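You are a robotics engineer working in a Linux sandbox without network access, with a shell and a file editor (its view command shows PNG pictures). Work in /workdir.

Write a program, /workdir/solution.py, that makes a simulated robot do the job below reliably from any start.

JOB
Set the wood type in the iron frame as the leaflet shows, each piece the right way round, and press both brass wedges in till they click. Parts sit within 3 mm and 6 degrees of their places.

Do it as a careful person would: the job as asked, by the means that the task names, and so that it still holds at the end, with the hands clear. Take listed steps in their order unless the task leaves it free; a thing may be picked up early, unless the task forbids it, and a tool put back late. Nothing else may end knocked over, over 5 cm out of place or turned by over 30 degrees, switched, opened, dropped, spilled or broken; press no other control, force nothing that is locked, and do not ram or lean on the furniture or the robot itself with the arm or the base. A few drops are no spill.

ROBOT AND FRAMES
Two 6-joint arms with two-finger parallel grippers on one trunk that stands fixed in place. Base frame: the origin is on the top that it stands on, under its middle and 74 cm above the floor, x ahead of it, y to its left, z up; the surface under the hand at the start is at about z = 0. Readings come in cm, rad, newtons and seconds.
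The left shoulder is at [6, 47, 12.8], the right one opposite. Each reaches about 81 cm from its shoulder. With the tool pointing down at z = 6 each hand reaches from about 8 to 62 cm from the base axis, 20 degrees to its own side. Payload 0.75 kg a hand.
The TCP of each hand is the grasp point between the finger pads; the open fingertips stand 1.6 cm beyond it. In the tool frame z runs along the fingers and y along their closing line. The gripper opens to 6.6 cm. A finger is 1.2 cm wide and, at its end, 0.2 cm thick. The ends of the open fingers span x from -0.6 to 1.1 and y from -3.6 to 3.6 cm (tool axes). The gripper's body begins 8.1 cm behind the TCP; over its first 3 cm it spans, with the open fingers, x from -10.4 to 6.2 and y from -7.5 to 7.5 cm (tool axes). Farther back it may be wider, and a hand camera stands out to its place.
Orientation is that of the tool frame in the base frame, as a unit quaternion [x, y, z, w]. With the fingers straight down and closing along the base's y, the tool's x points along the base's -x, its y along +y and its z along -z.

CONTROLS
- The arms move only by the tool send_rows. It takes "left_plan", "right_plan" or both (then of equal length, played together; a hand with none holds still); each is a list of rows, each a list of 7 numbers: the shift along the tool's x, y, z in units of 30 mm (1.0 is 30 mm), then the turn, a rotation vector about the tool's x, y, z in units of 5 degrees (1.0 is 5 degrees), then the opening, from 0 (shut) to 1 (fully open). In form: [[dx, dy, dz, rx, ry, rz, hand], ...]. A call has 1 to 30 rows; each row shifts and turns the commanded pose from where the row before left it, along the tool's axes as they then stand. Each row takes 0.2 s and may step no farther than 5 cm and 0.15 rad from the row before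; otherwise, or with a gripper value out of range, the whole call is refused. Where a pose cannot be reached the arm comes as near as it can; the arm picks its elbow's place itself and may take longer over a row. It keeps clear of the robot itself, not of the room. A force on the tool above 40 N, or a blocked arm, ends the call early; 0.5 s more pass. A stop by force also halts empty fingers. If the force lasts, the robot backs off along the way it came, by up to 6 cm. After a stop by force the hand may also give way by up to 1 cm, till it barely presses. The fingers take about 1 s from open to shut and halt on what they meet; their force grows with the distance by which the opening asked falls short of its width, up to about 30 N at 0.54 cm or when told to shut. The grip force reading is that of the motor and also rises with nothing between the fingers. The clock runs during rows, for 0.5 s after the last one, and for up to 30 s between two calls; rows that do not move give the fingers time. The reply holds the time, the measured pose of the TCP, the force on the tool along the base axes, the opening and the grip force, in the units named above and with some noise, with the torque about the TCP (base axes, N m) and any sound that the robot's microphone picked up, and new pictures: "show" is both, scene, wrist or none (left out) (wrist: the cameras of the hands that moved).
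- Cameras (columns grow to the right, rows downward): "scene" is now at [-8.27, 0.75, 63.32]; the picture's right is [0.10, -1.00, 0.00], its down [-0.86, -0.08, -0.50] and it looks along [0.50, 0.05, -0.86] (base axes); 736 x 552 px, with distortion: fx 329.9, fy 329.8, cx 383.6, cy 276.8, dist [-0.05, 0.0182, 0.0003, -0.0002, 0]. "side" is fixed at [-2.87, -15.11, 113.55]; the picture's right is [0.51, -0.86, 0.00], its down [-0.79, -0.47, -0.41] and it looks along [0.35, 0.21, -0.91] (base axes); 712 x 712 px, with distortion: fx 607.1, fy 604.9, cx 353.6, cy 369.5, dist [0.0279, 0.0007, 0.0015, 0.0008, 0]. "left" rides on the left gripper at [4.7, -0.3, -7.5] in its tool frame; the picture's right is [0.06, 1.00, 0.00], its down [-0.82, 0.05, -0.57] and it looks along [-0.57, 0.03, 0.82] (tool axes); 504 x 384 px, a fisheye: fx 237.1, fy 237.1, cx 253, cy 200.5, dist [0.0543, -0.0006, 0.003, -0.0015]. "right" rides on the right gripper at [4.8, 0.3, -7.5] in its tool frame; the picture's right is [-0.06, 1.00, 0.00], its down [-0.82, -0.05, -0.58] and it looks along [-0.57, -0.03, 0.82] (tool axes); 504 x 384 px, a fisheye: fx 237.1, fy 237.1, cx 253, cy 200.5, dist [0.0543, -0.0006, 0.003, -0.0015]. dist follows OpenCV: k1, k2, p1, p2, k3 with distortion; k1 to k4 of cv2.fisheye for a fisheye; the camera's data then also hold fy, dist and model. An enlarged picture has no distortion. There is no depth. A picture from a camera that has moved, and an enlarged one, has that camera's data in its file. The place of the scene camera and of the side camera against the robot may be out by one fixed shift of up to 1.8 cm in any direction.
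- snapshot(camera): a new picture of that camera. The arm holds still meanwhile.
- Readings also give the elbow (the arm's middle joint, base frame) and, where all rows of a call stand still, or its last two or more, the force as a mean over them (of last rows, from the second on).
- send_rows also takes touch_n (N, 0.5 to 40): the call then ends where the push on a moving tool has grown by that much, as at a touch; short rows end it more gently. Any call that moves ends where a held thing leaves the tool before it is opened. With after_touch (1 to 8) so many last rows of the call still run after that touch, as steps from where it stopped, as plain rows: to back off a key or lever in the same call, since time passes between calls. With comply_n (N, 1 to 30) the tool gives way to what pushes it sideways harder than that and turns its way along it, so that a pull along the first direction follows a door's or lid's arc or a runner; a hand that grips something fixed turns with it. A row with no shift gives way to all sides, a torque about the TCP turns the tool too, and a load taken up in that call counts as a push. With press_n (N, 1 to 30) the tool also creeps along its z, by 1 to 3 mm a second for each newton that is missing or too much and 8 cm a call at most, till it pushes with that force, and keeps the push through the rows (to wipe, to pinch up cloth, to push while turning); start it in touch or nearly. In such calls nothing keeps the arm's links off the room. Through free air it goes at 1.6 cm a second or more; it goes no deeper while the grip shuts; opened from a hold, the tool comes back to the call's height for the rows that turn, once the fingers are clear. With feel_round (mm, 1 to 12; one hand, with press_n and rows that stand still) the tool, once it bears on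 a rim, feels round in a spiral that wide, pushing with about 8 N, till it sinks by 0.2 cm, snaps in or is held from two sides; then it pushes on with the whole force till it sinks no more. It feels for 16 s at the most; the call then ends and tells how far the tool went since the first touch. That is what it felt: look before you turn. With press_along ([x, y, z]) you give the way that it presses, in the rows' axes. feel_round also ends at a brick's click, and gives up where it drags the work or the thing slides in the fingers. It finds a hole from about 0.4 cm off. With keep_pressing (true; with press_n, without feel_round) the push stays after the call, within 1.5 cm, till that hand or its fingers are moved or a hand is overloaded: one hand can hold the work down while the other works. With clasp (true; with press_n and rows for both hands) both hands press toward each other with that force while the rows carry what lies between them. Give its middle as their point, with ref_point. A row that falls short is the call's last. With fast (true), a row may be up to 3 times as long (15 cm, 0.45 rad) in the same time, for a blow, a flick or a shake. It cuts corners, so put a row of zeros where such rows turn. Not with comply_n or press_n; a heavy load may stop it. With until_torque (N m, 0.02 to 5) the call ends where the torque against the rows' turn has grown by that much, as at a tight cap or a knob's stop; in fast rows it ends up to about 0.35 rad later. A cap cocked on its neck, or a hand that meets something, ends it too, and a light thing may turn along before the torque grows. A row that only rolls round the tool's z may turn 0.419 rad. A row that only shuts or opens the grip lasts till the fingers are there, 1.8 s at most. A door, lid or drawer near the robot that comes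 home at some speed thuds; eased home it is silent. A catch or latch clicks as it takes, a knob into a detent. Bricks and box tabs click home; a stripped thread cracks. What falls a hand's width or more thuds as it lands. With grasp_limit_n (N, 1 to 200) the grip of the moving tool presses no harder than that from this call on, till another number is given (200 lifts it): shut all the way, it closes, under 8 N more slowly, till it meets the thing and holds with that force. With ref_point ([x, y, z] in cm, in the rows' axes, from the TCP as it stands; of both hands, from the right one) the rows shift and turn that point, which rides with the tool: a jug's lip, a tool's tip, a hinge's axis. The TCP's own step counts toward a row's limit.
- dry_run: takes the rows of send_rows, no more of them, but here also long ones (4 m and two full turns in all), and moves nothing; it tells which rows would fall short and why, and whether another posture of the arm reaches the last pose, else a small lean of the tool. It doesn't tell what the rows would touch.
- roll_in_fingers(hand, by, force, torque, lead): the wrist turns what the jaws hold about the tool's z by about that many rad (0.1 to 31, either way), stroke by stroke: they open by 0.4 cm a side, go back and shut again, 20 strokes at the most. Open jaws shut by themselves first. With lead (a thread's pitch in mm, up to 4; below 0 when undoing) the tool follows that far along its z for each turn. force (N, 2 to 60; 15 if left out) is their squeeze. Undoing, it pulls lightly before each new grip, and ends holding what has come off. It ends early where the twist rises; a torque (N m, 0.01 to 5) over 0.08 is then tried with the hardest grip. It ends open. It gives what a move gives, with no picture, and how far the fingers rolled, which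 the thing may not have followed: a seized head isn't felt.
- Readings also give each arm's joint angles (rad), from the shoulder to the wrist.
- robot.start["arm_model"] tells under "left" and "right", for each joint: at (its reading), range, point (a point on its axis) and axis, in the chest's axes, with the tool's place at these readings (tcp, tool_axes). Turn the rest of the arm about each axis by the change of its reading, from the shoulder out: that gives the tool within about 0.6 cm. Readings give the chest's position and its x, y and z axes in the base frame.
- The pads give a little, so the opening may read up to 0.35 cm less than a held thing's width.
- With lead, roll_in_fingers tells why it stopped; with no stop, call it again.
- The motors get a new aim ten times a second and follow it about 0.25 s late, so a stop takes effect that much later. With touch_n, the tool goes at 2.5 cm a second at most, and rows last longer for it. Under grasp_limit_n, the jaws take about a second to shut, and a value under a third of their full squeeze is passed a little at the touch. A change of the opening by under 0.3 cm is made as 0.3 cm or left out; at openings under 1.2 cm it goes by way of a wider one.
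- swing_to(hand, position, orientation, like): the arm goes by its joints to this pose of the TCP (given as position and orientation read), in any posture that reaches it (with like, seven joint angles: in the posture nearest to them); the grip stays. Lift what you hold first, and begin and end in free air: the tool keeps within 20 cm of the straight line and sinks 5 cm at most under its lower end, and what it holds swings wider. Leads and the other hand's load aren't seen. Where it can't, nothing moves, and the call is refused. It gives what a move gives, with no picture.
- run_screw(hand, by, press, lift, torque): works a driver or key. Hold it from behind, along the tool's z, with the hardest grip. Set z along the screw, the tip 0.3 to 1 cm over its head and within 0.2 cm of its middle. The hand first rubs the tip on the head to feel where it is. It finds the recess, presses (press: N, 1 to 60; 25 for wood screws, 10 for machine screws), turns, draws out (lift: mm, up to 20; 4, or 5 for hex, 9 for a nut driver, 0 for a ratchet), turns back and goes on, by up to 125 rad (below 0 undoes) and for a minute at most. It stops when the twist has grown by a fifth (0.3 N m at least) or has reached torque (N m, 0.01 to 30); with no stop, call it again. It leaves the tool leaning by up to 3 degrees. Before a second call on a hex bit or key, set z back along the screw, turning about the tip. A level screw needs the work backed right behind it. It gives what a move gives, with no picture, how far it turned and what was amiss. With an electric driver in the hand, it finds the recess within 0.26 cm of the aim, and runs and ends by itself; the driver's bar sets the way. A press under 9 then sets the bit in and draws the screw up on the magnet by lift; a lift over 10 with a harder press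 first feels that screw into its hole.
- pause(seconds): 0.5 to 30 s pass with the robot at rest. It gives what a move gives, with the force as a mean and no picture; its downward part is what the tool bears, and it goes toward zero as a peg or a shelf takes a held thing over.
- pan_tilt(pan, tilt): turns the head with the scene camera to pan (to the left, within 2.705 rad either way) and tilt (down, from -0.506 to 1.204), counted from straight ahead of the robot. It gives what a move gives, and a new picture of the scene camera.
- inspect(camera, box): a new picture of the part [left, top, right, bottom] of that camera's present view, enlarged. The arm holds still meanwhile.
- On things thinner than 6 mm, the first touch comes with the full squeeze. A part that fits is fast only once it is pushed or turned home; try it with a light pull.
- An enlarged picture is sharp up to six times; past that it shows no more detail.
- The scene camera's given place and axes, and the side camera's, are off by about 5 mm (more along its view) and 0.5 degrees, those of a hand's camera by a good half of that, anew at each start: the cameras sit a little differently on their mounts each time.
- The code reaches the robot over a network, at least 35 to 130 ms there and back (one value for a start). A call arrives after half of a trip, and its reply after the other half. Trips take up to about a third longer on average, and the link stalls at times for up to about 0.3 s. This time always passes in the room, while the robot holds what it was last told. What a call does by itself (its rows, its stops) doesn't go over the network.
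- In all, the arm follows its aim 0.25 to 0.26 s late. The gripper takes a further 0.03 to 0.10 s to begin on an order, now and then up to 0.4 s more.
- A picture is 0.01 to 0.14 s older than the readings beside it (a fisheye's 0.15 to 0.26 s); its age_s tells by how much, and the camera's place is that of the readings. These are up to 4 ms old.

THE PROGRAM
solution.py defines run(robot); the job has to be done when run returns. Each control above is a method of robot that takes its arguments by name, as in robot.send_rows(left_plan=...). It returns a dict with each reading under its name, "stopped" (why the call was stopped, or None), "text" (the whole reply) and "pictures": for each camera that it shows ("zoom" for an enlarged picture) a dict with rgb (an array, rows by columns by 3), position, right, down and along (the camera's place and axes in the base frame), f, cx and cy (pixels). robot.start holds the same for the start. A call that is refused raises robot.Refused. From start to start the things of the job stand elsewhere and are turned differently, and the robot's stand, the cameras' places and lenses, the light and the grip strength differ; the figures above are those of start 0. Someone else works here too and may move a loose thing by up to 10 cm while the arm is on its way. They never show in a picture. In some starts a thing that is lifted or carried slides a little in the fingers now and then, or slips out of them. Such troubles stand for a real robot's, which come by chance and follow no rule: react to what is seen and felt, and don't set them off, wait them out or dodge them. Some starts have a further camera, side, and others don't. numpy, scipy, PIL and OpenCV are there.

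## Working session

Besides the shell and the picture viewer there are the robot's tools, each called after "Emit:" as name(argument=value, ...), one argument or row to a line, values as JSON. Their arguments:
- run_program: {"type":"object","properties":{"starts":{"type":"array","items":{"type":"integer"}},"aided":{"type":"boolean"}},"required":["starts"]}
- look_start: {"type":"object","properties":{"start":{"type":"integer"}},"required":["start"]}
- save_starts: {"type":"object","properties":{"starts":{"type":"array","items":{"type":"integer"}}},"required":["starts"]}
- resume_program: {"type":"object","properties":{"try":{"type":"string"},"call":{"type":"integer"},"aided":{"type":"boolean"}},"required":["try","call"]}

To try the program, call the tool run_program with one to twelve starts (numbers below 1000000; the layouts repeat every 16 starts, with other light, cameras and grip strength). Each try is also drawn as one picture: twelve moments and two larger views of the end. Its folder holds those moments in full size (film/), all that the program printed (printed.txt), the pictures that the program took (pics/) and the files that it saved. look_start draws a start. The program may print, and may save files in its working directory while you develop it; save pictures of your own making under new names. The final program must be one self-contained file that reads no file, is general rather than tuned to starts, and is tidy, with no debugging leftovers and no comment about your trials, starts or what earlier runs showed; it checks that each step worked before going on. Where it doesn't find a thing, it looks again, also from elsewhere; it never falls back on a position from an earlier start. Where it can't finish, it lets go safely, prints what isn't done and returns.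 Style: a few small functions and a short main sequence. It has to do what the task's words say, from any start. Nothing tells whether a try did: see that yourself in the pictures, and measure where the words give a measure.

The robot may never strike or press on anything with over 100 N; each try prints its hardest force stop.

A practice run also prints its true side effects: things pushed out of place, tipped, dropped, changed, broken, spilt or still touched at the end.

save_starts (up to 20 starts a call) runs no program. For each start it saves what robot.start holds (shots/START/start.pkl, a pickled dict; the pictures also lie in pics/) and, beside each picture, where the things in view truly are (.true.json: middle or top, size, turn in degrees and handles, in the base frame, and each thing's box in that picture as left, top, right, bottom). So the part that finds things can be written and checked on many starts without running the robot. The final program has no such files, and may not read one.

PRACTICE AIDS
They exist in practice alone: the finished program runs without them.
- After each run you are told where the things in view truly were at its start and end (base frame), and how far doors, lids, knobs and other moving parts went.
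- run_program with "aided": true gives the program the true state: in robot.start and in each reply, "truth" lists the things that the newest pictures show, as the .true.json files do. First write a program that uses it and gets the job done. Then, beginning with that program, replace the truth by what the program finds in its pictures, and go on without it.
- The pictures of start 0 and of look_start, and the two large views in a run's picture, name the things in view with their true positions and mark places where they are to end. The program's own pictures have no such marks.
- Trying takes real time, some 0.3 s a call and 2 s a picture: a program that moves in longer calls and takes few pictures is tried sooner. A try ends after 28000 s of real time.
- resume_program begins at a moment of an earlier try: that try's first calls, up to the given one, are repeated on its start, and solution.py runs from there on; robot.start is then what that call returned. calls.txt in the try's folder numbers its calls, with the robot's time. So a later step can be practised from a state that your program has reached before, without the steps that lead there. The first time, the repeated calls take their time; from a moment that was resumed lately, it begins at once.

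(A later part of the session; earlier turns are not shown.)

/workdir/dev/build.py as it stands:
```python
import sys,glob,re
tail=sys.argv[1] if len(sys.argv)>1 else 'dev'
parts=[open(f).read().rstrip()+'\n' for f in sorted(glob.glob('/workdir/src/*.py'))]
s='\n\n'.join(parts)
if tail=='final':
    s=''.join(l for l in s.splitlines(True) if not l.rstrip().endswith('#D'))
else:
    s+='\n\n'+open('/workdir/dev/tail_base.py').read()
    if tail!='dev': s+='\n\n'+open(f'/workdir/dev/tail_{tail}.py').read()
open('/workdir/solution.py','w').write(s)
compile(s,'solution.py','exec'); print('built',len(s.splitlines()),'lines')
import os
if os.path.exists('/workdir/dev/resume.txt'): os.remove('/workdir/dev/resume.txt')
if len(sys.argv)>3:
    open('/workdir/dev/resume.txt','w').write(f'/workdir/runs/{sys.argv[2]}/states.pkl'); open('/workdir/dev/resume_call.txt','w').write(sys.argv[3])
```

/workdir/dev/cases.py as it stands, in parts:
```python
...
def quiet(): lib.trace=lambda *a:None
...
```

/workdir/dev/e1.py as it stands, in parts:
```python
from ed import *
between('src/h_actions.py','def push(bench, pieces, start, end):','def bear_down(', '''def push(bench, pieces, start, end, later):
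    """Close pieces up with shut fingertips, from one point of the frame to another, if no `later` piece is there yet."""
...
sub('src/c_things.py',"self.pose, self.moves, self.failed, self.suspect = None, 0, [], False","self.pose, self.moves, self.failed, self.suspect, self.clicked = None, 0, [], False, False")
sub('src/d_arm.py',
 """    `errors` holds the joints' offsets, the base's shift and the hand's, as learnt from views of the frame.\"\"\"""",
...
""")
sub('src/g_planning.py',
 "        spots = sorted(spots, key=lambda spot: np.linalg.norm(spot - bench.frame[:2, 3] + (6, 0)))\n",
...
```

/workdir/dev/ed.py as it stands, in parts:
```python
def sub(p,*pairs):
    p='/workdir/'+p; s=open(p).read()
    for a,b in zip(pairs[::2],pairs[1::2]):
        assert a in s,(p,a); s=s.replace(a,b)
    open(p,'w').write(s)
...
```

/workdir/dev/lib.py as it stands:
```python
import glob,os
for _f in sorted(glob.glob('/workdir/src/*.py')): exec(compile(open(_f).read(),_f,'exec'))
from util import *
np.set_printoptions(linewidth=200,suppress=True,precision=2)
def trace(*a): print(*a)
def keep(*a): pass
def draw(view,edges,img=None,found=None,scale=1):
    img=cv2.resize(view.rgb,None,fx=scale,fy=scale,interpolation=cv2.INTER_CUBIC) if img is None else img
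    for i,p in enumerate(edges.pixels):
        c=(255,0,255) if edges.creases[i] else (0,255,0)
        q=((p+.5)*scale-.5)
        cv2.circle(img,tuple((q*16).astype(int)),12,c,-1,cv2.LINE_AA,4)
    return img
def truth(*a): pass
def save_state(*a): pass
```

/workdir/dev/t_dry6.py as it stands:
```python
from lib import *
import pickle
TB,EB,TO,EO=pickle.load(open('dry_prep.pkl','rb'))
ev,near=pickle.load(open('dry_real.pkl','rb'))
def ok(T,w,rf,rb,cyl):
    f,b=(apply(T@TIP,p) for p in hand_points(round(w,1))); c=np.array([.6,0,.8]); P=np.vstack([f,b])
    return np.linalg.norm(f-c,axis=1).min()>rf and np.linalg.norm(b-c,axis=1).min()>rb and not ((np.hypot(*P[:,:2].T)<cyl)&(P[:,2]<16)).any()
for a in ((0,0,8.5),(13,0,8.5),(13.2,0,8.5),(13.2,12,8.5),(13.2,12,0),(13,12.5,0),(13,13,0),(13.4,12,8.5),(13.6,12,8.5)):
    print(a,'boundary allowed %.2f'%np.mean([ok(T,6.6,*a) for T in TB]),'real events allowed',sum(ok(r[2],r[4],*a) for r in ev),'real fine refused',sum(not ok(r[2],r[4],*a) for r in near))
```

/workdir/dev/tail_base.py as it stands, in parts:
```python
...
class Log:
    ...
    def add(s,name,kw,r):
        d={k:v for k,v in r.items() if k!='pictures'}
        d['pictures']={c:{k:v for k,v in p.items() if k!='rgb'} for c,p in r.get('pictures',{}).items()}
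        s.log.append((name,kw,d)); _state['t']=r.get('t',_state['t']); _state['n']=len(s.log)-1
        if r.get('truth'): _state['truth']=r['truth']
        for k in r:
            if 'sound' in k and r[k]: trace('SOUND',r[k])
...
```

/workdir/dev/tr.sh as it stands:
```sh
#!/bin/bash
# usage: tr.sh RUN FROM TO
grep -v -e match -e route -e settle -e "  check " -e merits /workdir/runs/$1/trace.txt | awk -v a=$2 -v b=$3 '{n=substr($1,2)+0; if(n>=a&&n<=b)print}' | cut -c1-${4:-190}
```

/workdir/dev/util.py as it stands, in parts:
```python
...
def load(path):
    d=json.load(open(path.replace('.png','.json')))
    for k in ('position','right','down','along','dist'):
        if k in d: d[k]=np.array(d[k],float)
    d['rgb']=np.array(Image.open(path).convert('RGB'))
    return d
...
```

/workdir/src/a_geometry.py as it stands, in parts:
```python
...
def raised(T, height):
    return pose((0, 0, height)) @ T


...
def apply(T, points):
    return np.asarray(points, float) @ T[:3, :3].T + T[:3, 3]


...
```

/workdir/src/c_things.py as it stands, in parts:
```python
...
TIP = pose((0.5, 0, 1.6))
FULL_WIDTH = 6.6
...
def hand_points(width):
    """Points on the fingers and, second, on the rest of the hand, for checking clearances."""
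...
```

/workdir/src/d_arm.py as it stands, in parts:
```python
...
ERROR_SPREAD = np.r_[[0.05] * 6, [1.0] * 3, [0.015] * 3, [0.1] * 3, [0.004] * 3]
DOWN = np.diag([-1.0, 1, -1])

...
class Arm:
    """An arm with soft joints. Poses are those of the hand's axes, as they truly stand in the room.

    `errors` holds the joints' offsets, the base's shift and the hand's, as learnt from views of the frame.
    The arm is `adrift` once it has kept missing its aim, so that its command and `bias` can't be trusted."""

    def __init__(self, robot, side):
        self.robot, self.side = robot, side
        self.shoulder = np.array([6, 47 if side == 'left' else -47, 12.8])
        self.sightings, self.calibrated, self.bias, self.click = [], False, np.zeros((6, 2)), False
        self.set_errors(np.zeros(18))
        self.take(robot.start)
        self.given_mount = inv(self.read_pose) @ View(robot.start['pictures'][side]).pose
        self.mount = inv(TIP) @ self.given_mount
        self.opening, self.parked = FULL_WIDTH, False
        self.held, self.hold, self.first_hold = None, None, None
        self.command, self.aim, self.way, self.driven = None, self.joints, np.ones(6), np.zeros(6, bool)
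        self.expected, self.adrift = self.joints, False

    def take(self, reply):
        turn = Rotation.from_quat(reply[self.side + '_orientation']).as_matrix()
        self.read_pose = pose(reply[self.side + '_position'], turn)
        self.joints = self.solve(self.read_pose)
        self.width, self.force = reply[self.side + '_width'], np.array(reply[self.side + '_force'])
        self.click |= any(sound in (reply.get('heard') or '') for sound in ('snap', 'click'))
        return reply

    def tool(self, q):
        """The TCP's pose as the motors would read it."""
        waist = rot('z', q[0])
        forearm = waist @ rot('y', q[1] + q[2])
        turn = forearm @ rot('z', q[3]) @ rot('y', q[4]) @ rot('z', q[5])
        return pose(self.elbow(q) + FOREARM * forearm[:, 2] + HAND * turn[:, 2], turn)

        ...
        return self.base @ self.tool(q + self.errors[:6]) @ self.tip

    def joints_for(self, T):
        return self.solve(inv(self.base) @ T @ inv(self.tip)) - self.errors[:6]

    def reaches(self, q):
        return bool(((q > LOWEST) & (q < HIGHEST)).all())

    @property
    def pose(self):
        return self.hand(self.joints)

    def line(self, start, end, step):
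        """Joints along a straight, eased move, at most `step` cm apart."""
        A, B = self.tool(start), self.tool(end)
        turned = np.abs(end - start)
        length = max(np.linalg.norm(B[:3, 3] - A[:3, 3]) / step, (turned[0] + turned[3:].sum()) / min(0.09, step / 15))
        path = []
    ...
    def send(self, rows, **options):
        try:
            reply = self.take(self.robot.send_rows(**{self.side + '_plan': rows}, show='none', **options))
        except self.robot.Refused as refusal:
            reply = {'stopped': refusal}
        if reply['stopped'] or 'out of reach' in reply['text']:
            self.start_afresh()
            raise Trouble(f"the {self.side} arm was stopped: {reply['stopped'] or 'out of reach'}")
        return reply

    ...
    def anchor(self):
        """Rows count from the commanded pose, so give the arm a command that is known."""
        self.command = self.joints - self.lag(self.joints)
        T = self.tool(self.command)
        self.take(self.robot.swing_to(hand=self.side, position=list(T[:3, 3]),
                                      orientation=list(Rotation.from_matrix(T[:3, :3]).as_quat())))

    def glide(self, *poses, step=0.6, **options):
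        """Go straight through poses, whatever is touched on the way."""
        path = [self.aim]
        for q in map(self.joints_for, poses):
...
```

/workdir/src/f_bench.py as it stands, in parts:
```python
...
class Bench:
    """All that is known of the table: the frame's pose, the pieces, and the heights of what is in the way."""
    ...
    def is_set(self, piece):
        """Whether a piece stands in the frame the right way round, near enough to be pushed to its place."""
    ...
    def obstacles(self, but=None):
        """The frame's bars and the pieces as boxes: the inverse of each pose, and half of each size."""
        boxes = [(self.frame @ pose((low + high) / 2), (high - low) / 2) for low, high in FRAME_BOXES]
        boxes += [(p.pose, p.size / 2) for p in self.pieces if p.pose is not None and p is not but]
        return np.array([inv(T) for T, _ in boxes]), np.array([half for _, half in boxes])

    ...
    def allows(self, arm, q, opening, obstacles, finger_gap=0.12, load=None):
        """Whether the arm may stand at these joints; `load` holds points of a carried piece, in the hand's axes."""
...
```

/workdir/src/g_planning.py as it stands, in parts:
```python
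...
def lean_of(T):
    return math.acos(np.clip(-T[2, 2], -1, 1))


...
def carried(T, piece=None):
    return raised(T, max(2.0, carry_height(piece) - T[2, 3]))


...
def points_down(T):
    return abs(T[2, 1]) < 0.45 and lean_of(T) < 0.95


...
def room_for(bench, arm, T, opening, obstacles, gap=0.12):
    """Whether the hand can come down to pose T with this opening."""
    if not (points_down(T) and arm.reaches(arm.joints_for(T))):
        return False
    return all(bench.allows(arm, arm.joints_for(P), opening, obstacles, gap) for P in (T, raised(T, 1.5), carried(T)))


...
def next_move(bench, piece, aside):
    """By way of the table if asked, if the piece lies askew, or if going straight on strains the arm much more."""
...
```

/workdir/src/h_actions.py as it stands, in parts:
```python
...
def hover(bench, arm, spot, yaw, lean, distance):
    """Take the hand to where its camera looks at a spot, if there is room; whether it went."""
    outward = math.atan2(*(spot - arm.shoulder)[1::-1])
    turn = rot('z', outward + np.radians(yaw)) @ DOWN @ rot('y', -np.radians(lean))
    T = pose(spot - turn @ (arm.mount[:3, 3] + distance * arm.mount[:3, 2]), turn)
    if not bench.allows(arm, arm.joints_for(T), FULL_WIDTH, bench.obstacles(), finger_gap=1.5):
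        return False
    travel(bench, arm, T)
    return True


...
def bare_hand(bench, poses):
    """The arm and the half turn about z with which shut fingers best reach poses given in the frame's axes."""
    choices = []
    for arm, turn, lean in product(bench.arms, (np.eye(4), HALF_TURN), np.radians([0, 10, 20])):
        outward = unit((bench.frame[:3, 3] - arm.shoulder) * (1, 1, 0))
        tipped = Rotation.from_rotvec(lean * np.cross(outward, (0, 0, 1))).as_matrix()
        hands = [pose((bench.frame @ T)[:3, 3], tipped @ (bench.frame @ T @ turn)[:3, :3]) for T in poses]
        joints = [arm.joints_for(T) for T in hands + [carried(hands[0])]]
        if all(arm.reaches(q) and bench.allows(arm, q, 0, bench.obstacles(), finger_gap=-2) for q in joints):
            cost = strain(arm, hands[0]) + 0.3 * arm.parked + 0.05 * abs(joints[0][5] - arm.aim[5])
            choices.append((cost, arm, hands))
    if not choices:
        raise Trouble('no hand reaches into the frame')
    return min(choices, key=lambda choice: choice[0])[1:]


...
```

```bash
cd /workdir/dev && export OMP_NUM_THREADS=1 && cat >> t_dry6.py <<'E'
from collections import defaultdict
d=defaultdict(list)
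for r in near:
    if not ok(r[2],r[4],13.2,0,8.5): d[r[0]].append(r)
for k,v in d.items():
    m=[np.linalg.norm(apply(r[2]@TIP,hand_points(round(r[4],1))[0])-(.6,0,.8),axis=1).min() for r in v]; r=v[np.argmin(m)]
    print(k,len(v),r[1],r[2][:3,3],'w',r[4],'min %.2f'%min(m),r[5])
E
python t_dry6.py | tail -n +10; ls; cat cases.py | head -40
```

```text
016_start5 2 463 [ 5.37 16.47  1.89] w 6.59 min 12.71 [ 0.63  0.15  2.49  0.57  1.24 -2.82]
016_start8 4 339 [  4.51 -14.6    2.84] w 5.77 min 12.23 [-1.52  0.01  2.45  0.2   1.25  0.23]
020_start21 6 447 [ 5.43 16.41  1.72] w 6.6 min 12.60 [ 0.62  0.16  2.49  0.57  1.23 -2.82]
020_start24 5 302 [  4.5  -14.44   2.82] w 5.79 min 12.06 [-1.51  0.    2.45  0.2   1.24  0.24]
020_start30 9 446 [13.67  5.28  2.48] w 4.95 min 12.91 [ 0.39 -0.46  2.76 -0.02  0.84 -0.07]
024_start37 2 475 [ 5.29 16.48  1.88] w 6.55 min 12.73 [ 0.63  0.16  2.49  0.57  1.25 -2.83]
024_start40 4 305 [  4.6  -14.36   2.77] w 5.77 min 11.98 [-1.51  0.01  2.45  0.2   1.25  0.24]
024_start46 8 444 [  9.38 -11.25   2.78] w 3.78 min 12.76 [-0.83 -0.45  2.74 -0.04  0.87 -0.13]
031_start117 3 394 [ 5.39 16.61  1.57] w 6.61 min 12.72 [ 0.64  0.16  2.49  0.57  1.22 -2.83]
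032_start5 8 152 [ 5.24 16.64  1.82] w 6.56 min 12.63 [ 0.61  0.14  2.51  0.6   1.22 -2.81]
034_start9 1 223 [ 7.37  8.26 10.31] w 6.59 min 12.82 [ 0.93 -0.84  2.65 -0.05  1.32  0.15]
035_start200 3 294 [  4.5  -14.5    2.86] w 5.79 min 12.13 [-1.52  0.01  2.45  0.2   1.25  0.23]
035_start206 9 414 [  9.62 -11.4    2.41] w 2.08 min 12.99 [-0.83 -0.43  2.74 -0.04  0.84 -0.13]
036_start213 3 506 [ 5.14 16.57  1.8 ] w 6.57 min 12.68 [ 0.64  0.16  2.49  0.57  1.24 -2.83]
036_start216 5 302 [  4.58 -14.52   2.94] w 5.78 min 12.16 [-1.52  0.01  2.45  0.2   1.26  0.23]
036_start222 10 432 [13.83  5.36  1.98] w 6.59 min 12.93 [ 0.43 -0.16  2.57 -0.05  1.04 -0.01]
037_start229 2 394 [ 5.36 16.56  1.74] w 6.6 min 12.72 [ 0.63  0.16  2.49  0.57  1.23 -2.83]
037_start232 4 304 [  4.57 -14.4    2.87] w 5.79 min 12.04 [-1.52  0.01  2.45  0.2   1.25  0.23]
039_start238 6 392 [  9.59 -11.35   2.28] w 2.08 min 12.91 [-0.83 -0.42  2.74 -0.04  0.84 -0.12]
039_start245 5 444 [ 5.58 16.32  1.78] w 6.6 min 12.73 [ 0.64  0.16  2.47  0.54  1.24 -2.83]
040_start5 3 831 [ 5.16 16.55  1.87] w 6.56 min 12.70 [ 0.64  0.15  2.49  0.57  1.24 -2.83]
040_start8 8 827 [  4.5  -14.59   2.66] w 5.77 min 12.18 [-1.52  0.01  2.45  0.2   1.24  0.23]
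arm1.pkl
arm1.py
arm2.pkl
arm2.py
build.py
bundle.py
cases
cases.py
col.pkl
col.py
data.py
dry_prep.pkl
dry_real.pkl
dry_set.pkl
e1.py
ed.py
ev_held.py
ev_held2.py
ev_sight.py
ex.sh
fing1.py
fing2.py
geo1.py
geo2.pkl
geo2.py
geo3.py
geo4.py
geo5.py
held_set.pkl
hist.py
joints.py
judge.py
lay.py
lib.py
mk_held.py
near.py
overlay.py
probe_base.py
replay.py
show.py
slips.py
slipstats.py
t_body.py
t_brass.py
t_check.py
t_dry.py
t_dry2.py
t_dry3.py
t_dry4.py
t_dry5.py
t_dry6.py
t_elbow.py
t_ends.py
t_exam.py
t_find.py
t_held.py
t_held2.py
t_lean.py
t_loop.py
t_nm.py
t_plan.py
t_press.py
t_roll.py
t_search.py
t_self.py
t_sight.py
t_slip.py
t_survey.py
t_tmp.py
t_wedge.py
t_wedge2.py
t_wedge3.py
t_x.py
tail_base.py
tail_p1.py
tail_p2.py
tail_p3.py
tail_p4.py
tail_p5.py
tail_p6.py
tail_p7.py
tail_p8.py
tail_p9.py
tr.sh
util.py
v_held.py
versions
from lib import *
import lib,sys
class Fake:
    class Refused(Exception): pass
    def __init__(s,log,n): s.log=log; s.n=n-1; s.start=log[0][2]
    def __getattr__(s,name):
        def f(**kw):
            s.n+=1; assert s.log[s.n][0]==name,(s.n,name,s.log[s.n][0]); return s.log[s.n][2]
        return f
_pieces=leaflet_pieces(); 
import copy
lib.leaflet_pieces=lambda:[copy.copy(p) for p in _pieces]
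def restore(log,c,heights=None,key='state'):
    b=Bench(Fake(log,c['n'])); st=pickle.loads(c[key]); vars(b).update(st['bench']); b.heights=heights
    for p,d in zip(b.pieces,st['pieces']): vars(p).update(d)
    for a,d in zip(b.arms,st['arms']):
        vars(a).update(d); a.held=next((p for p in b.pieces if p.name==d['held']),None); a.sightings=[1]
    b.by={p.name:p for p in b.pieces}; b.arm={a.side:a for a in b.arms}
    return b
def cases(kind,pat='*'):
    for f in sorted(sum((glob.glob(f'/workdir/dev/cases/{p}.pkl') for p in pat.split(',')),[])):
        run=os.path.basename(f)[:-4]; D=pickle.load(open(f,'rb')); log=load_run('/workdir/runs/'+run)
        for c in D['cases']:
            if c['kind']==kind: c['heights']=D['heights']; yield run,log,c
def quiet(): lib.trace=lambda *a:None
def true_at(log,n,piece,near):
    while not log[n][2].get('truth'): n-=1
    key=piece.name.replace(' block',' type').replace('far ','').replace('near ','').replace('diamond ','').replace(' wedge',' brass').lower()
    ts=sorted((t for t in log[n][2]['truth'] if (' '+key) in ' '+t['name']),key=lambda t:np.linalg.norm(t['centre']-near))
    return ts[0] if ts else None
```

```bash
cd /workdir/dev && export OMP_NUM_THREADS=1 && cat > t_dry7.py <<'E'
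from lib import *
import pickle
TB,EB,TO,EO=pickle.load(open('dry_prep.pkl','rb'))
ev,near=pickle.load(open('dry_real.pkl','rb'))
near=[r for r in near if np.hypot(*r[2][:2,3])<19]
def dbox(P,x0,hx,hy,top):
    d=np.stack([np.abs(P[...,0]-x0)-hx,np.abs(P[...,1])-hy,P[...,2]-top],-1)
    return np.linalg.norm(np.maximum(d,0),axis=-1)+np.minimum(d.max(-1),0)
def pts(Ts,ws): 
    L=[[apply(T@TIP,p) for p in hand_points(round(w,1))] for T,w in zip(Ts,ws)]
    return np.array([l[0] for l in L]),np.array([l[1] for l in L])
PB=pts(TB,[6.6]*len(TB)); PE=pts([r[2] for r in ev],[r[4] for r in ev]); PN=pts([r[2] for r in near],[r[4] for r in near])
S=np.array([0,0,12.8])
def sd(p,P):
    x0,hx,hy,top,rf,rb,sb=p
    return np.min([dbox(P[0],x0,hx,hy,top).min(1)-rf,dbox(P[1],x0,hx,hy,top).min(1)-rb,np.linalg.norm(P[1]-S,axis=-1).min(1)-sb],axis=0)
for p in ([0,5,4,4.7,6,4.8,8],[0,7,5,4.7,5,4.8,7]):
    r=least_squares(lambda p:np.r_[sd(p,PB)*.5,2*sd(p,PE),np.minimum(0,sd(p,PN))*2],p,loss='soft_l1',f_scale=.5,max_nfev=40)
    print(r.x,np.percentile(sd(r.x,PB),[0,5,50,95,100]),'\nevents',sd(r.x,PE),'\nfine',np.sort(sd(r.x,PN))[[0,5,10,20,40,80,160]])
# residual by direction
e=sd(r.x,PB); th=np.arctan2(np.abs(TB[:,1,3]),TB[:,0,3])
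for a in np.arange(0,1.8,.2):
    for z0,z1 in((0,5),(5,9),(9,20)):
        k=(th>=a)&(th<a+.2)&(TB[:,2,3]>z0)&(TB[:,2,3]<=z1)
        print('%.1f z%d %3d'%(a,z0,k.sum()),np.percentile(e[k],[10,50,90]) if k.any() else '',end=' | ')
    print()
E
python t_dry7.py
```

```text
[-2043.    2046.19     2.75     4.08     8.14     6.6      5.34] [-2.82 -1.53 -0.01  1.26  6.28] 
events [ 0.63  0.63  0.04  0.01  0.07  0.16  0.24  0.12  0.04  0.29  0.1  -0.01  0.13] 
fine [-0.15  0.07  0.12  0.21  0.54  0.94  1.26]
[-2041.18  2044.37     2.75     4.08     8.14     6.6      5.34] [-2.82 -1.53 -0.01  1.26  6.28] 
events [ 0.63  0.63  0.04  0.01  0.07  0.16  0.24  0.12  0.04  0.29  0.1  -0.01  0.13] 
fine [-0.15  0.07  0.12  0.21  0.54  0.94  1.26]
0.0 z0  32 [-0.72  0.11  0.52] | 0.0 z5  48 [-0.31  0.35  0.92] | 0.0 z9  26 [-1.81  0.01  3.44] | 
0.2 z0  45 [-1.13 -0.16  0.56] | 0.2 z5  45 [-0.41  0.11  0.73] | 0.2 z9  25 [-1.91 -0.51  3.6 ] | 
0.4 z0  32 [-0.82 -0.05  0.78] | 0.4 z5  39 [-0.37  0.25  0.67] | 0.4 z9  32 [-1.54 -0.06  1.75] | 
0.6 z0  32 [-0.73 -0.06  0.43] | 0.6 z5  45 [-0.7   0.06  0.46] | 0.6 z9  15 [-1.29 -0.19  0.65] | 
0.8 z0  50 [-0.68 -0.16  0.33] | 0.8 z5  33 [-0.78 -0.25  0.35] | 0.8 z9  23 [-1.71 -0.03  2.69] | 
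1.0 z0  44 [-1.23 -0.32  0.36] | 1.0 z5  29 [-0.74 -0.1   0.24] | 1.0 z9  14 [-1.54 -0.23  1.81] | 
1.2 z0  18 [-1.4  -0.17  1.03] | 1.2 z5  16 [-0.68  0.06  0.59] | 1.2 z9  15 [-1.87 -0.92  0.88] | 
1.4 z0  18 [-0.51  0.45  1.05] | 1.4 z5  22 [-0.76  0.41  1.22] | 1.4 z9   6 [-1.48 -0.71  0.98] | 
1.6 z0   9 [-0.17  0.64  0.97] | 1.6 z5  12 [-0.35  0.72  1.06] | 1.6 z9   6 [-1.14  0.    1.02] | 
```

```bash
cd /workdir/dev && cat ed.py && python - <<'E'
from ed import *
sub('src/d_arm.py',
'''    The arm is `adrift` once it has kept missing its aim, so that its command and `bias` can't be trusted."""''',
'''    The arm is `adrift` once it has kept missing its aim, so that its command and `bias` can't be trusted.
    `barred` holds the aims that the robot would not go to."""''',
'''        self.expected, self.adrift = self.joints, False
''','''        self.expected, self.adrift, self.barred = self.joints, False, []
''',
'''    @property
    def pose(self):''','''    def may_aim_at(self, q):
        return self.reaches(q) and all(np.abs(q - aim)[:5].max() > 0.1 for aim in self.barred)

    @property
    def pose(self):''',
'''            reply = {'stopped': refusal}
        if reply['stopped'] or 'out of reach' in reply['text']:
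''','''            reply = {'stopped': refusal, 'text': ''}
        if 'out of reach' in reply['text'] or "robot's body" in reply['text']:
            self.barred.append(self.aim)
        if reply['stopped'] or 'out of reach' in reply['text']:
''',
'''        self.take(self.robot.swing_to(hand=self.side, position=list(T[:3, 3]),
                                      orientation=list(Rotation.from_matrix(T[:3, :3]).as_quat())))
''','''        try:
            self.take(self.robot.swing_to(hand=self.side, position=list(T[:3, 3]),
                                          orientation=list(Rotation.from_matrix(T[:3, :3]).as_quat())))
        except self.robot.Refused:
            self.command, self.adrift = self.joints, True
''')
sub('src/g_planning.py',
'''    if not (points_down(T) and arm.reaches(arm.joints_for(T))):
        return False
    return all(bench.allows(arm, arm.joints_for(P), opening, obstacles, gap) for P in (T, raised(T, 1.5), carried(T)))
''','''    stops = map(arm.joints_for, (T, raised(T, 1.5), carried(T)))
    return points_down(T) and all(arm.may_aim_at(q) and bench.allows(arm, q, opening, obstacles, gap) for q in stops)
''')
sub('src/h_actions.py',
'''    if not bench.allows(arm, arm.joints_for(T), FULL_WIDTH, bench.obstacles(), finger_gap=1.5):
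        return False
''','''    q = arm.joints_for(T)
    if not (arm.may_aim_at(q) and bench.allows(arm, q, FULL_WIDTH, bench.obstacles(), finger_gap=1.5)):
        return False
''',
'''        if all(arm.reaches(q) and bench.allows(arm, q, 0, bench.obstacles(), finger_gap=-2) for q in joints):''',
'''        if all(arm.may_aim_at(q) and bench.allows(arm, q, 0, bench.obstacles(), finger_gap=-2) for q in joints):''')
E
cd .. && python - <<'E'
import pickle
print(sorted(k for k in pickle.load(open('/workdir/runs/040_start13/states.pkl','rb')) if k!='start'))
E
dev/tr.sh 040_start13 803 850 200
```

```text
def sub(p,*pairs):
    p='/workdir/'+p; s=open(p).read()
    for a,b in zip(pairs[::2],pairs[1::2]):
        assert a in s,(p,a); s=s.replace(a,b)
    open(p,'w').write(s)
def between(p,a,b,new):
    p='/workdir/'+p; s=open(p).read(); i=s.index(a); j=s.index(b,i) if b else len(s)
    open(p,'w').write(s[:i]+new+s[j:])
[80, 117, 209, 301, 332, 339, 373, 402, 426, 482, 505, 533, 573, 598, 671, 698, 726, 751, 782, 793, 805, 818, 826, 841, 850, 858, 875, 884, 896, 910, 919, 932, 946, 955, 970, 984, 993, 1009, 1023, 1031, 1047, 1069, 1077, 1093, 1107]
[804 1904] scene 0 0.84
[805 1904] check 0.76 435
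[805 1904] MOVE long wedge right [ 14.  -12.    0.9] 1.16 3.80 0.00 0.00
[808 1922] piece long wedge 0.86 113 0.68 [ 10.3  -32.34   0.9 ] [ 0.09  0.04 -0.  ]
[809 1925] TROUBLE the right arm was stopped: out of reach
[814 1941] scene 0 0.84
[815 1941] check 0.77 422
[816 1948] scene 0.00 0.83
[817 1948]    found long wedge [ 10.14 -32.56   0.9 ] [-0.  1.  0.] 0.77
[818 1948]    found short wedge [ 30.57 -34.63   0.9 ] [-0.  1.  0.] 0.73
[821 1959] frame left 0.87 138 [ 0.06 -0.06 -0.24 -0.41  0.13 -0.09]
[824 1966] pushed [ 0.03 -4.76  0.55] [ 0.  -4.4  0.7] [-5.   7.5  1.7] 0.36
[826 1969]    TRUE spacing stick [27.0, 0.0, 2.7] 90.00 tilt 0 true-believed [0.33 0.92 0.  ]
[826 1969]    TRUE star type block [30.2, 9.5, 3.2] -90.00 tilt 0 true-believed [0.35 1.02 0.05]
[826 1969]    TRUE letter s type block [30.2, 7.1, 3.2] 90.00 tilt 0 true-believed [0.35 1.01 0.05]
[826 1969]    TRUE letter k type block [30.2, 4.5, 3.2] -90.00 tilt 0 true-believed [0.4  0.99 0.05]
[826 1969]    TRUE letter n type block [30.2, 1.8, 3.2] -90.00 tilt 0 true-believed [0.34 0.98 0.05]
[826 1969]    TRUE letter a type block [30.1, -1.1, 3.2] -90.00 tilt 0 true-believed [0.37 0.86 0.05]
[826 1969]    TRUE letter h type block [30.1, -3.9, 3.2] -90.00 tilt 0 true-believed [0.35 0.85 0.05]
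[826 1969]    TRUE letter t type block [30.1, -6.4, 3.2] -90.00 tilt 0 true-believed [0.34 0.84 0.05]
[826 1969]    TRUE heart type block [30.1, -8.7, 3.2] -90.00 tilt 0 true-believed [0.33 0.82 0.05]
[831 1988] frame right 0.47 62 [ 0.    0.01 -0.02 -0.2   0.09  0.05]
[835 1995] pushed [10.07 -0.36  1.28] [10.  -0.2  1.2] [-4.8 -8.2  0.7] 0.07
[837 1998]    TRUE heart type block [30.1, -8.7, 3.2] -90.00 tilt 0 true-believed [0.33 0.82 0.05]
[837 1998]    TRUE letter t type block [30.1, -6.4, 3.2] -90.00 tilt 0 true-believed [0.34 0.84 0.05]
[837 1998]    TRUE letter h type block [30.1, -3.9, 3.2] -90.00 tilt 0 true-believed [0.35 0.85 0.05]
[837 1998]    TRUE letter a type block [30.1, -1.1, 3.2] -90.00 tilt 0 true-believed [0.37 0.86 0.05]
[837 1998]    TRUE letter n type block [30.1, 1.8, 3.2] -90.00 tilt 0 true-believed [0.34 0.88 0.05]
[837 1998]    TRUE letter k type block [30.1, 4.5, 3.2] -90.00 tilt 0 true-believed [0.4  0.89 0.05]
[837 1998]    TRUE letter s type block [30.2, 7.1, 3.2] 90.00 tilt 0 true-believed [0.35 1.01 0.05]
[837 1998]    TRUE star type block [30.2, 9.5, 3.2] -90.00 tilt 0 true-believed [0.35 1.02 0.05]
[840 2009] scene 0 0.83
[841 2009] check 0.72 381
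[842 2020] TROUBLE the right arm was stopped: stopped in row 30 (right hand): the arm was blocked (arm near the robot's body); the commanded pose is now the measured one
[846 2029] scene 0 0.84
[847 2029] check 0.78 445
[848 2035] scene 0.00 0.84
[849 2035]    found long wedge [ 10.14 -32.54   0.9 ] [ 0.  1. -0.] 0.77
[850 2035]    found short wedge [ 30.58 -34.63   0.9 ] [ 0.  1. -0.] 0.74
```

```bash
cd /workdir/dev && python - <<'E'
from ed import *
sub('src/d_arm.py',
'''    def may_aim_at(self, q):
        return self.reaches(q) and all(np.abs(q - aim)[:5].max() > 0.1 for aim in self.barred)
''','''    def may_aim_at(self, q, opening):
        """Whether the robot will go to these joints; it keeps the fingers well off the arm's own base."""
        if not self.reaches(q) or any(np.abs(q - aim)[:5].max() < 0.1 for aim in self.barred):
            return False
        fingers = apply(self.tool(q) @ TIP, hand_points(round(opening, 1))[0]) - self.shoulder * (1, 1, 0)
        return np.linalg.norm(np.maximum(np.abs(fingers) - BASE_HALF_SIZE, 0), axis=1).min() > BASE_MARGIN
''',
'''DOWN = np.diag''','''BASE_HALF_SIZE, BASE_MARGIN = (3.2, 2.75, 4.1), 8.1
DOWN = np.diag''')
sub('src/g_planning.py','''    return points_down(T) and all(arm.may_aim_at(q) and bench.allows(arm, q, opening, obstacles, gap) for q in stops)
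''','''    return points_down(T) and all(arm.may_aim_at(q, opening) and bench.allows(arm, q, opening, obstacles, gap)
                                  for q in stops)
''')
sub('src/h_actions.py','arm.may_aim_at(q) and bench.allows(arm, q, FULL_WIDTH','arm.may_aim_at(q, FULL_WIDTH) and bench.allows(arm, q, FULL_WIDTH',
'arm.may_aim_at(q) and bench.allows(arm, q, 0,','arm.may_aim_at(q, 0) and bench.allows(arm, q, 0,')
E
cat > t_base.py <<'E'
from cases import *
import time
quiet()
def from_state(run,k):
    St=pickle.load(open(f'/workdir/runs/{run}/states.pkl','rb')); st=pickle.loads(St[k])
    class R: start=St['start']
    b=Bench(R); vars(b).update(st['bench'])
    for p,d in zip(b.pieces,st['pieces']): vars(p).update({k:v for k,v in d.items() if k not in('goal','seat','hull','size')})
    for a,d in zip(b.arms,st['arms']): vars(a).update(d); a.held=None
    return b
if __name__=='__main__':
  for run in sorted(os.path.basename(r) for pat in sys.argv[1:] for r in glob.glob(f'/workdir/runs/{pat}*')):
    St=pickle.load(open(f'/workdir/runs/{run}/states.pkl','rb')); done=set()
    for k in sorted(k for k in St if k!='start'):
        b=from_state(run,k)
        p=next((p for p in b.pieces if not b.is_set(p)),None)
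        if p is None or p.pose is None or p.name in done: continue
        done.add(p.name)
        if np.hypot(p.pose[0,3]-6,abs(p.pose[1,3])-47)>21: continue
        out=[]
        for m in (0,8.1,8.5):
            lib.BASE_MARGIN=m if m else -1
            try: mv=next_move(b,p,False); out.append('%s lean %2.0f open %.1f cost %.2f %s'%(mv.arm.side,np.degrees(lean_of(p.pose@mv.grip)),mv.opening,mv.cost,'in' if mv.finish is insert else 'relay'))
            except Trouble as e: out.append('NONE')
        print(run,p.name,p.pose[:2,3],' | '.join(out),flush=True)
E
export OMP_NUM_THREADS=1; timeout 550 python t_base.py 039 040_start13 037 036
```

```text
036_start212 star block [19.46 35.98] left lean  0 open 5.8 cost 0.13 in | left lean  0 open 5.8 cost 0.13 in | left lean  0 open 5.8 cost 0.13 in
036_start212 long wedge [ 26.75 -43.99] right lean  0 open 3.8 cost 1.17 relay | right lean  0 open 3.8 cost 1.17 relay | right lean  0 open 3.8 cost 1.17 relay
036_start213 long wedge [  9.01 -30.88] right lean 50 open 6.6 cost 2.00 in | right lean 50 open 6.0 cost 2.30 in | right lean  0 open 3.8 cost 1.20 relay
036_start214 long wedge [ 22.07 -35.32] right lean  0 open 3.8 cost 1.19 relay | right lean  0 open 3.8 cost 1.19 relay | right lean  0 open 3.8 cost 1.19 relay
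036_start215 near stick [ 13.83 -28.85] right lean 11 open 3.7 cost 0.80 in | right lean 11 open 3.7 cost 0.80 in | right lean 11 open 3.7 cost 0.80 in
036_start215 K block [18.35 33.41] left lean  0 open 5.8 cost 0.06 in | left lean  0 open 5.8 cost 0.06 in | left lean  0 open 5.8 cost 0.06 in
036_start216 H block [11.96 34.09] left lean 33 open 5.8 cost 1.63 in | left lean 33 open 5.8 cost 1.63 in | left lean 33 open 5.8 cost 1.63 in
036_start216 long wedge [ 23.2  -38.82] right lean 50 open 6.6 cost 2.00 in | right lean 50 open 6.6 cost 2.00 in | right lean 50 open 6.6 cost 2.00 in
036_start217 near stick [ 17.6  -32.28] right lean  0 open 3.7 cost 0.06 in | right lean  0 open 3.7 cost 0.06 in | right lean  0 open 3.7 cost 0.06 in
036_start217 N block [15.82 33.01] left lean 33 open 5.8 cost 2.41 in | left lean 33 open 5.8 cost 2.41 in | left lean 33 open 5.8 cost 2.41 in
036_start218 S block [23.83 37.54] left lean  0 open 5.8 cost 0.00 in | left lean  0 open 5.8 cost 0.00 in | left lean  0 open 5.8 cost 0.00 in
036_start218 A block [10.9  33.15] left lean  0 open 5.8 cost 0.15 in | left lean  0 open 5.8 cost 0.15 in | left lean  0 open 5.8 cost 0.15 in
036_start219 long wedge [ 24.39 -39.66] right lean  0 open 3.8 cost 1.20 relay | right lean  0 open 3.8 cost 1.20 relay | right lean  0 open 3.8 cost 1.20 relay
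036_start220 long wedge [ 25.52 -44.8 ] right lean  0 open 3.8 cost 1.22 relay | right lean  0 open 3.8 cost 1.22 relay | right lean  0 open 3.8 cost 1.22 relay
036_start221 S block [12.89 28.7 ] left lean  0 open 5.8 cost 0.05 in | left lean  0 open 5.8 cost 0.05 in | left lean  0 open 5.8 cost 0.05 in
036_start221 long wedge [ 10.99 -34.39] right lean  0 open 6.6 cost 1.17 relay | right lean  0 open 6.6 cost 1.17 relay | right lean  0 open 6.6 cost 1.17 relay
036_start222 heart block [16.76 36.01] left lean  0 open 3.8 cost -0.51 relay | left lean  0 open 3.8 cost -0.51 relay | left lean  0 open 3.8 cost -0.51 relay
036_start222 long wedge [ 20.7  -41.78] right lean 19 open 6.6 cost 2.52 relay | right lean 19 open 6.6 cost 2.52 relay | right lean 19 open 6.6 cost 2.52 relay
036_start223 T block [16.94 35.37] left lean 33 open 5.8 cost 1.94 in | left lean 33 open 5.8 cost 1.94 in | left lean 33 open 5.8 cost 1.94 in
037_start224 A block [25.6  45.81] left lean  0 open 5.8 cost 0.15 in | left lean  0 open 5.8 cost 0.15 in | left lean  0 open 5.8 cost 0.15 in
037_start226 heart block [16.33 29.94] left lean 33 open 5.8 cost 2.64 in | left lean 33 open 5.8 cost 2.64 in | left lean 33 open 5.8 cost 2.64 in
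037_start227 star block [17.   34.55] left lean  0 open 5.8 cost 0.01 in | left lean  0 open 5.8 cost 0.01 in | left lean  0 open 5.8 cost 0.01 in
037_start228 star block [21.05 38.97] left lean  0 open 5.8 cost 0.13 in | left lean  0 open 5.8 cost 0.13 in | left lean  0 open 5.8 cost 0.13 in
037_start229 long wedge [  8.41 -31.19] right lean 50 open 6.6 cost 2.00 in | right lean 50 open 6.0 cost 2.30 in | right lean 50 open 5.6 cost 2.50 in
037_start231 near stick [ 13.22 -30.03] right lean 11 open 3.7 cost 0.77 in | right lean 11 open 3.7 cost 0.77 in | right lean 11 open 3.7 cost 0.77 in
037_start231 K block [18.61 32.28] left lean  0 open 5.8 cost 0.06 in | left lean  0 open 5.8 cost 0.06 in | left lean  0 open 5.8 cost 0.06 in
037_start232 H block [10.22 33.64] left lean 33 open 5.8 cost 1.63 in | left lean 33 open 5.8 cost 1.63 in | left lean 33 open 5.8 cost 1.63 in
037_start232 long wedge [ 22.17 -39.25] right lean 50 open 6.6 cost 2.00 in | right lean 50 open 6.6 cost 2.00 in | right lean 50 open 6.6 cost 2.00 in
037_start233 near stick [ 17.18 -35.09] right lean  0 open 3.7 cost 0.06 in | right lean  0 open 3.7 cost 0.06 in | right lean  0 open 3.7 cost 0.06 in
037_start233 N block [15.23 30.08] left lean 33 open 5.8 cost 2.38 in | left lean 33 open 5.8 cost 2.38 in | left lean 33 open 5.8 cost 2.38 in
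037_start234 A block [11.87 31.36] left lean  0 open 5.8 cost 0.15 in | left lean  0 open 5.8 cost 0.15 in | left lean  0 open 5.8 cost 0.15 in
037_start235 long wedge [ 25.46 -39.64] right lean  0 open 3.8 cost 1.19 relay | right lean  0 open 3.8 cost 1.19 relay | right lean  0 open 3.8 cost 1.19 relay
039_start236 long wedge [ 25.24 -45.41] right lean  0 open 3.8 cost 1.20 relay | right lean  0 open 3.8 cost 1.20 relay | right lean  0 open 3.8 cost 1.20 relay
039_start237 S block [13.88 29.98] left lean  0 open 5.8 cost 0.05 in | left lean  0 open 5.8 cost 0.05 in | left lean  0 open 5.8 cost 0.05 in
039_start237 long wedge [ 11.85 -32.92] right lean  0 open 6.6 cost 1.19 relay | right lean  0 open 6.6 cost 1.19 relay | right lean  0 open 6.6 cost 1.19 relay
039_start238 heart block [13.95 35.63] left lean  0 open 3.8 cost 0.33 relay | left lean  0 open 3.8 cost 0.30 relay | left lean  0 open 3.8 cost 0.30 relay
039_start238 long wedge [ 17.93 -42.09] right lean 19 open 6.6 cost 2.53 relay | right lean 19 open 6.6 cost 2.53 relay | right lean 19 open 6.6 cost 2.53 relay
039_start239 T block [16.73 33.16] left lean 33 open 5.8 cost 1.93 in | left lean 33 open 5.8 cost 1.93 in | left lean 33 open 5.8 cost 1.93 in
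039_start240 star block [15.25 28.55] left lean  0 open 5.8 cost 0.03 in | left lean  0 open 5.8 cost 0.03 in | left lean  0 open 5.8 cost 0.03 in
039_start240 A block [25.43 47.33] left lean  0 open 5.8 cost 0.15 in | left lean  0 open 5.8 cost 0.15 in | left lean  0 open 5.8 cost 0.15 in
039_start242 far stick [ 23.76 -38.16] right lean  0 open 3.7 cost 0.09 in | right lean  0 open 3.7 cost 0.09 in | right lean  0 open 3.7 cost 0.09 in
039_start242 heart block [14.68 28.65] left lean 33 open 5.8 cost 2.60 in | left lean 33 open 5.8 cost 2.60 in | left lean 33 open 5.8 cost 2.60 in
039_start243 star block [17.9  32.98] left lean  0 open 5.8 cost 0.01 in | left lean  0 open 5.8 cost 0.01 in | left lean  0 open 5.8 cost 0.01 in
039_start244 star block [19.61 38.93] left lean  0 open 5.8 cost 0.13 in | left lean  0 open 5.8 cost 0.13 in | left lean  0 open 5.8 cost 0.13 in
039_start245 long wedge [ 10.51 -29.93] right lean 50 open 6.6 cost 2.00 in | right lean 50 open 6.0 cost 2.30 in | right lean 50 open 5.6 cost 2.50 in
039_start247 near stick [ 14.5  -29.99] right lean 11 open 3.7 cost 0.78 in | right lean 11 open 3.7 cost 0.78 in | right lean 11 open 3.7 cost 0.78 in
039_start247 K block [19.46 32.28] left lean  0 open 5.8 cost 0.06 in | left lean  0 open 5.8 cost 0.06 in | left lean  0 open 5.8 cost 0.06 in
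040_start13 S block [11.32 30.05] left lean  0 open 5.8 cost 0.05 in | left lean  0 open 5.8 cost 0.05 in | left lean  0 open 5.8 cost 0.05 in
040_start13 long wedge [ 10.22 -32.38] right lean  0 open 3.8 cost 1.16 relay | right lean  0 open 6.6 cost 1.19 relay | right lean  0 open 6.6 cost 1.19 relay
```

```bash
cd /workdir/dev && export OMP_NUM_THREADS=1; sed -i 's/for m in (0,8.1,8.5)/for m in (7.5,7.7,7.9)/' t_base.py; timeout 550 python t_base.py 040_start13 039_start245 037_start229 036_start213 036_start221 | grep wedge
```

```text
036_start213 long wedge [  9.01 -30.88] right lean 50 open 6.6 cost 2.00 in | right lean 50 open 6.6 cost 2.00 in | right lean 50 open 6.6 cost 2.00 in
036_start221 long wedge [ 10.99 -34.39] right lean  0 open 6.6 cost 1.17 relay | right lean  0 open 6.6 cost 1.17 relay | right lean  0 open 6.6 cost 1.17 relay
037_start229 long wedge [  8.41 -31.19] right lean 50 open 6.6 cost 2.00 in | right lean 50 open 6.6 cost 2.00 in | right lean 50 open 6.6 cost 2.00 in
039_start245 long wedge [ 10.51 -29.93] right lean 50 open 6.6 cost 2.00 in | right lean 50 open 6.6 cost 2.00 in | right lean 50 open 6.6 cost 2.00 in
040_start13 long wedge [ 10.22 -32.38] right lean  0 open 6.6 cost 1.20 relay | right lean  0 open 6.6 cost 1.19 relay | right lean  0 open 6.6 cost 1.19 relay
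```

```bash
cd /workdir && sed -i 's/(3.2, 2.75, 4.1), 8.1/(3.2, 2.75, 4.1), 7.9/' src/d_arm.py
printf 'BASE_MARGIN=-1\n' > dev/tail_p10.py && python dev/build.py p10 040_start13 805
```

```text
built 2084 lines
```

Emit:
resume_program(
  try="040_start13",
  call=805,
  aided=true,
)

```text
start 13: the program ran to its end; ended at 2643 s after 276 calls; force stops 2, the hardest at 40 N; side effects: none; picture: runs/042_start13/film.png
truly, at the start (base frame, cm): star type block middle [18.0, 12.2, 1.2], turned 102.0 degrees; letter s type block middle [13.2, 30.3, 1.2], turned 135.0 degrees; letter k type block middle [43.8, -11.0, 1.2], turned -11.0 degrees; letter n type block middle [33.7, 18.9, 1.2], turned -18.0 degrees; letter a type block middle [40.2, 48.0, 1.2], turned 140.0 degrees; letter h type block middle [16.8, -9.2, 1.2], turned 154.0 degrees; letter t type block middle [23.3, 23.3, 1.2], turned 147.0 degrees; heart type block middle [43.4, -1.0, 1.2], turned 10.0 degrees; diamond border strip middle [34.8, -20.5, 1.2], turned 4.0 degrees; spacing stick middle [28.2, -27.4, 0.7], turned -14.0 degrees; spacing stick middle [35.2, -41.8, 0.7], turned -15.0 degrees; long brass wedge middle [10.9, -32.6, 0.9], turned -18.0 degrees; short brass wedge middle [31.4, -34.9, 0.9], turned 106.0 degrees; leaflet middle [58.3, -19.8, 13.3], turned -89.0 degrees; type layout card middle [57.5, 26.1, 10.7], turned -85.0 degrees
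truly, at the end (base frame, cm): star type block middle [30.2, 9.5, 3.2], turned -90.0 degrees; letter s type block middle [30.2, 7.1, 3.2], turned 90.0 degrees; letter k type block middle [30.1, 4.5, 3.2], turned -90.0 degrees; letter n type block middle [30.1, 1.8, 3.2], turned -90.0 degrees; letter a type block middle [30.1, -1.1, 3.2], turned -90.0 degrees; letter h type block middle [30.1, -3.9, 3.2], turned -90.0 degrees; letter t type block middle [30.1, -6.4, 3.2], turned -90.0 degrees; heart type block middle [30.0, -8.7, 3.2], turned -90.0 degrees; diamond border strip middle [35.0, 0.0, 3.2], turned -90.0 degrees; spacing stick middle [26.9, 0.0, 2.7], turned 90.0 degrees; spacing stick middle [33.3, 0.0, 2.7], turned -90.0 degrees; long brass wedge middle [24.9, 0.0, 3.1], turned 90.0 degrees; short brass wedge middle [30.1, -10.9, 3.1], turned -90.0 degrees; type layout card middle [57.5, 26.1, 10.7], turned -85.0 degrees
Looking again, because the right arm was stopped: out of reach.
Looking again, because the right arm was stopped: stopped in row 30 (right hand): the arm was blocked (arm near the robot's body); the commanded pose is now the measured one.
Looking again, because the right arm was stopped: out of reach.
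The type is set, and both wedges have clicked.
```

```bash
cd /workdir && grep -n "TROUBLE\|MOVE" runs/042_start13/trace.txt | cut -c1-200; python - <<'E'
import pickle
for run in ('040_start13','042_start13'):
    L=pickle.load(open(f'/workdir/runs/{run}/log.pkl','rb'))
    for i,(n,kw,r) in enumerate(L):
        if r.get('stopped'): print(run,i,str(r['stopped'])[:200])
E
python dev/build.py; cat dev/ex.sh dev/judge.py
```

```text
64:[32 1972] MOVE long wedge right [ 14.  -12.    0.9] 1.16 3.80 0.00 0.00
68:[36 1995] TROUBLE the right arm was stopped: out of reach
159:[70 2090] TROUBLE the right arm was stopped: stopped in row 30 (right hand): the arm was blocked (arm near the robot's body); the commanded pose is now the measured one
251:[106 2184] TROUBLE the right arm was stopped: out of reach
344:[145 2298] MOVE long wedge right [14.  12.   0.9] 3.01 6.60 19.00 19.00
366:[183 2409] MOVE long wedge left final 1.98 6.60 50.00 40.00
414:[234 2523] MOVE short wedge right final 2.12 5.00 50.00 40.00
040_start13 167 stopped in row 4 (left hand): the force on the tool passed its limit at 40 N (the readings are from after the stop); the commanded pose is now the measured one
040_start13 176 stopped in row 4 (left hand): the force on the tool passed its limit at 40 N (the readings are from after the stop); the commanded pose is now the measured one
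040_start13 842 stopped in row 30 (right hand): the arm was blocked (arm near the robot's body); the commanded pose is now the measured one
040_start13 876 stopped in row 29 (right hand): the arm was blocked (arm near the robot's body); the commanded pose is now the measured one
040_start13 911 stopped in row 30 (right hand): the arm was blocked (arm near the robot's body); the commanded pose is now the measured one
040_start13 985 stopped in row 29 (right hand): the arm was blocked (arm near the robot's body); the commanded pose is now the measured one
040_start13 1024 stopped in row 30 (right hand): the arm was blocked (arm near the robot's body); the commanded pose is now the measured one
040_start13 1108 stopped in row 30 (right hand): the arm was blocked (arm near the robot's body); the commanded pose is now the measured one
042_start13 70 stopped in row 30 (right hand): the arm was blocked (arm near the robot's body); the commanded pose is now the measured one
built 2081 lines
#!/bin/bash
# usage: ex.sh RUN [FROM TO]: moves, examinations, troubles
grep -e examined -e TROUBLE -e DROP -e "TRUE" -e MOVE /workdir/runs/$1/trace.txt | awk -v a=${2:-0} -v b=${3:-9999} '{n=substr($1,2)+0; if(n>=a&&n<=b)print}' | awk '/examined|DROP/{p=1} /TRUE/{if(!p)next; p=0} {print}' | sed -e 's/true-believed/d/' -e 's/ \+/ /g' -e 's/-0\. /0 /g' -e 's/0\. /0 /g' -e 's/diamond //' -e 's/border //' -e 's/; the commanded.*//'| cut -c1-135
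"""Summarise runs: troubles and what was printed."""
import sys,glob,re
for run in sorted(sum((glob.glob('/workdir/runs/'+a+'*') for a in sys.argv[1:]),[])):
    print(run.split('/')[-1],'|',' | '.join(l.strip().replace('Looking again, because ','') for l in open(run+'/printed.txt') if l.strip())[:400])
```

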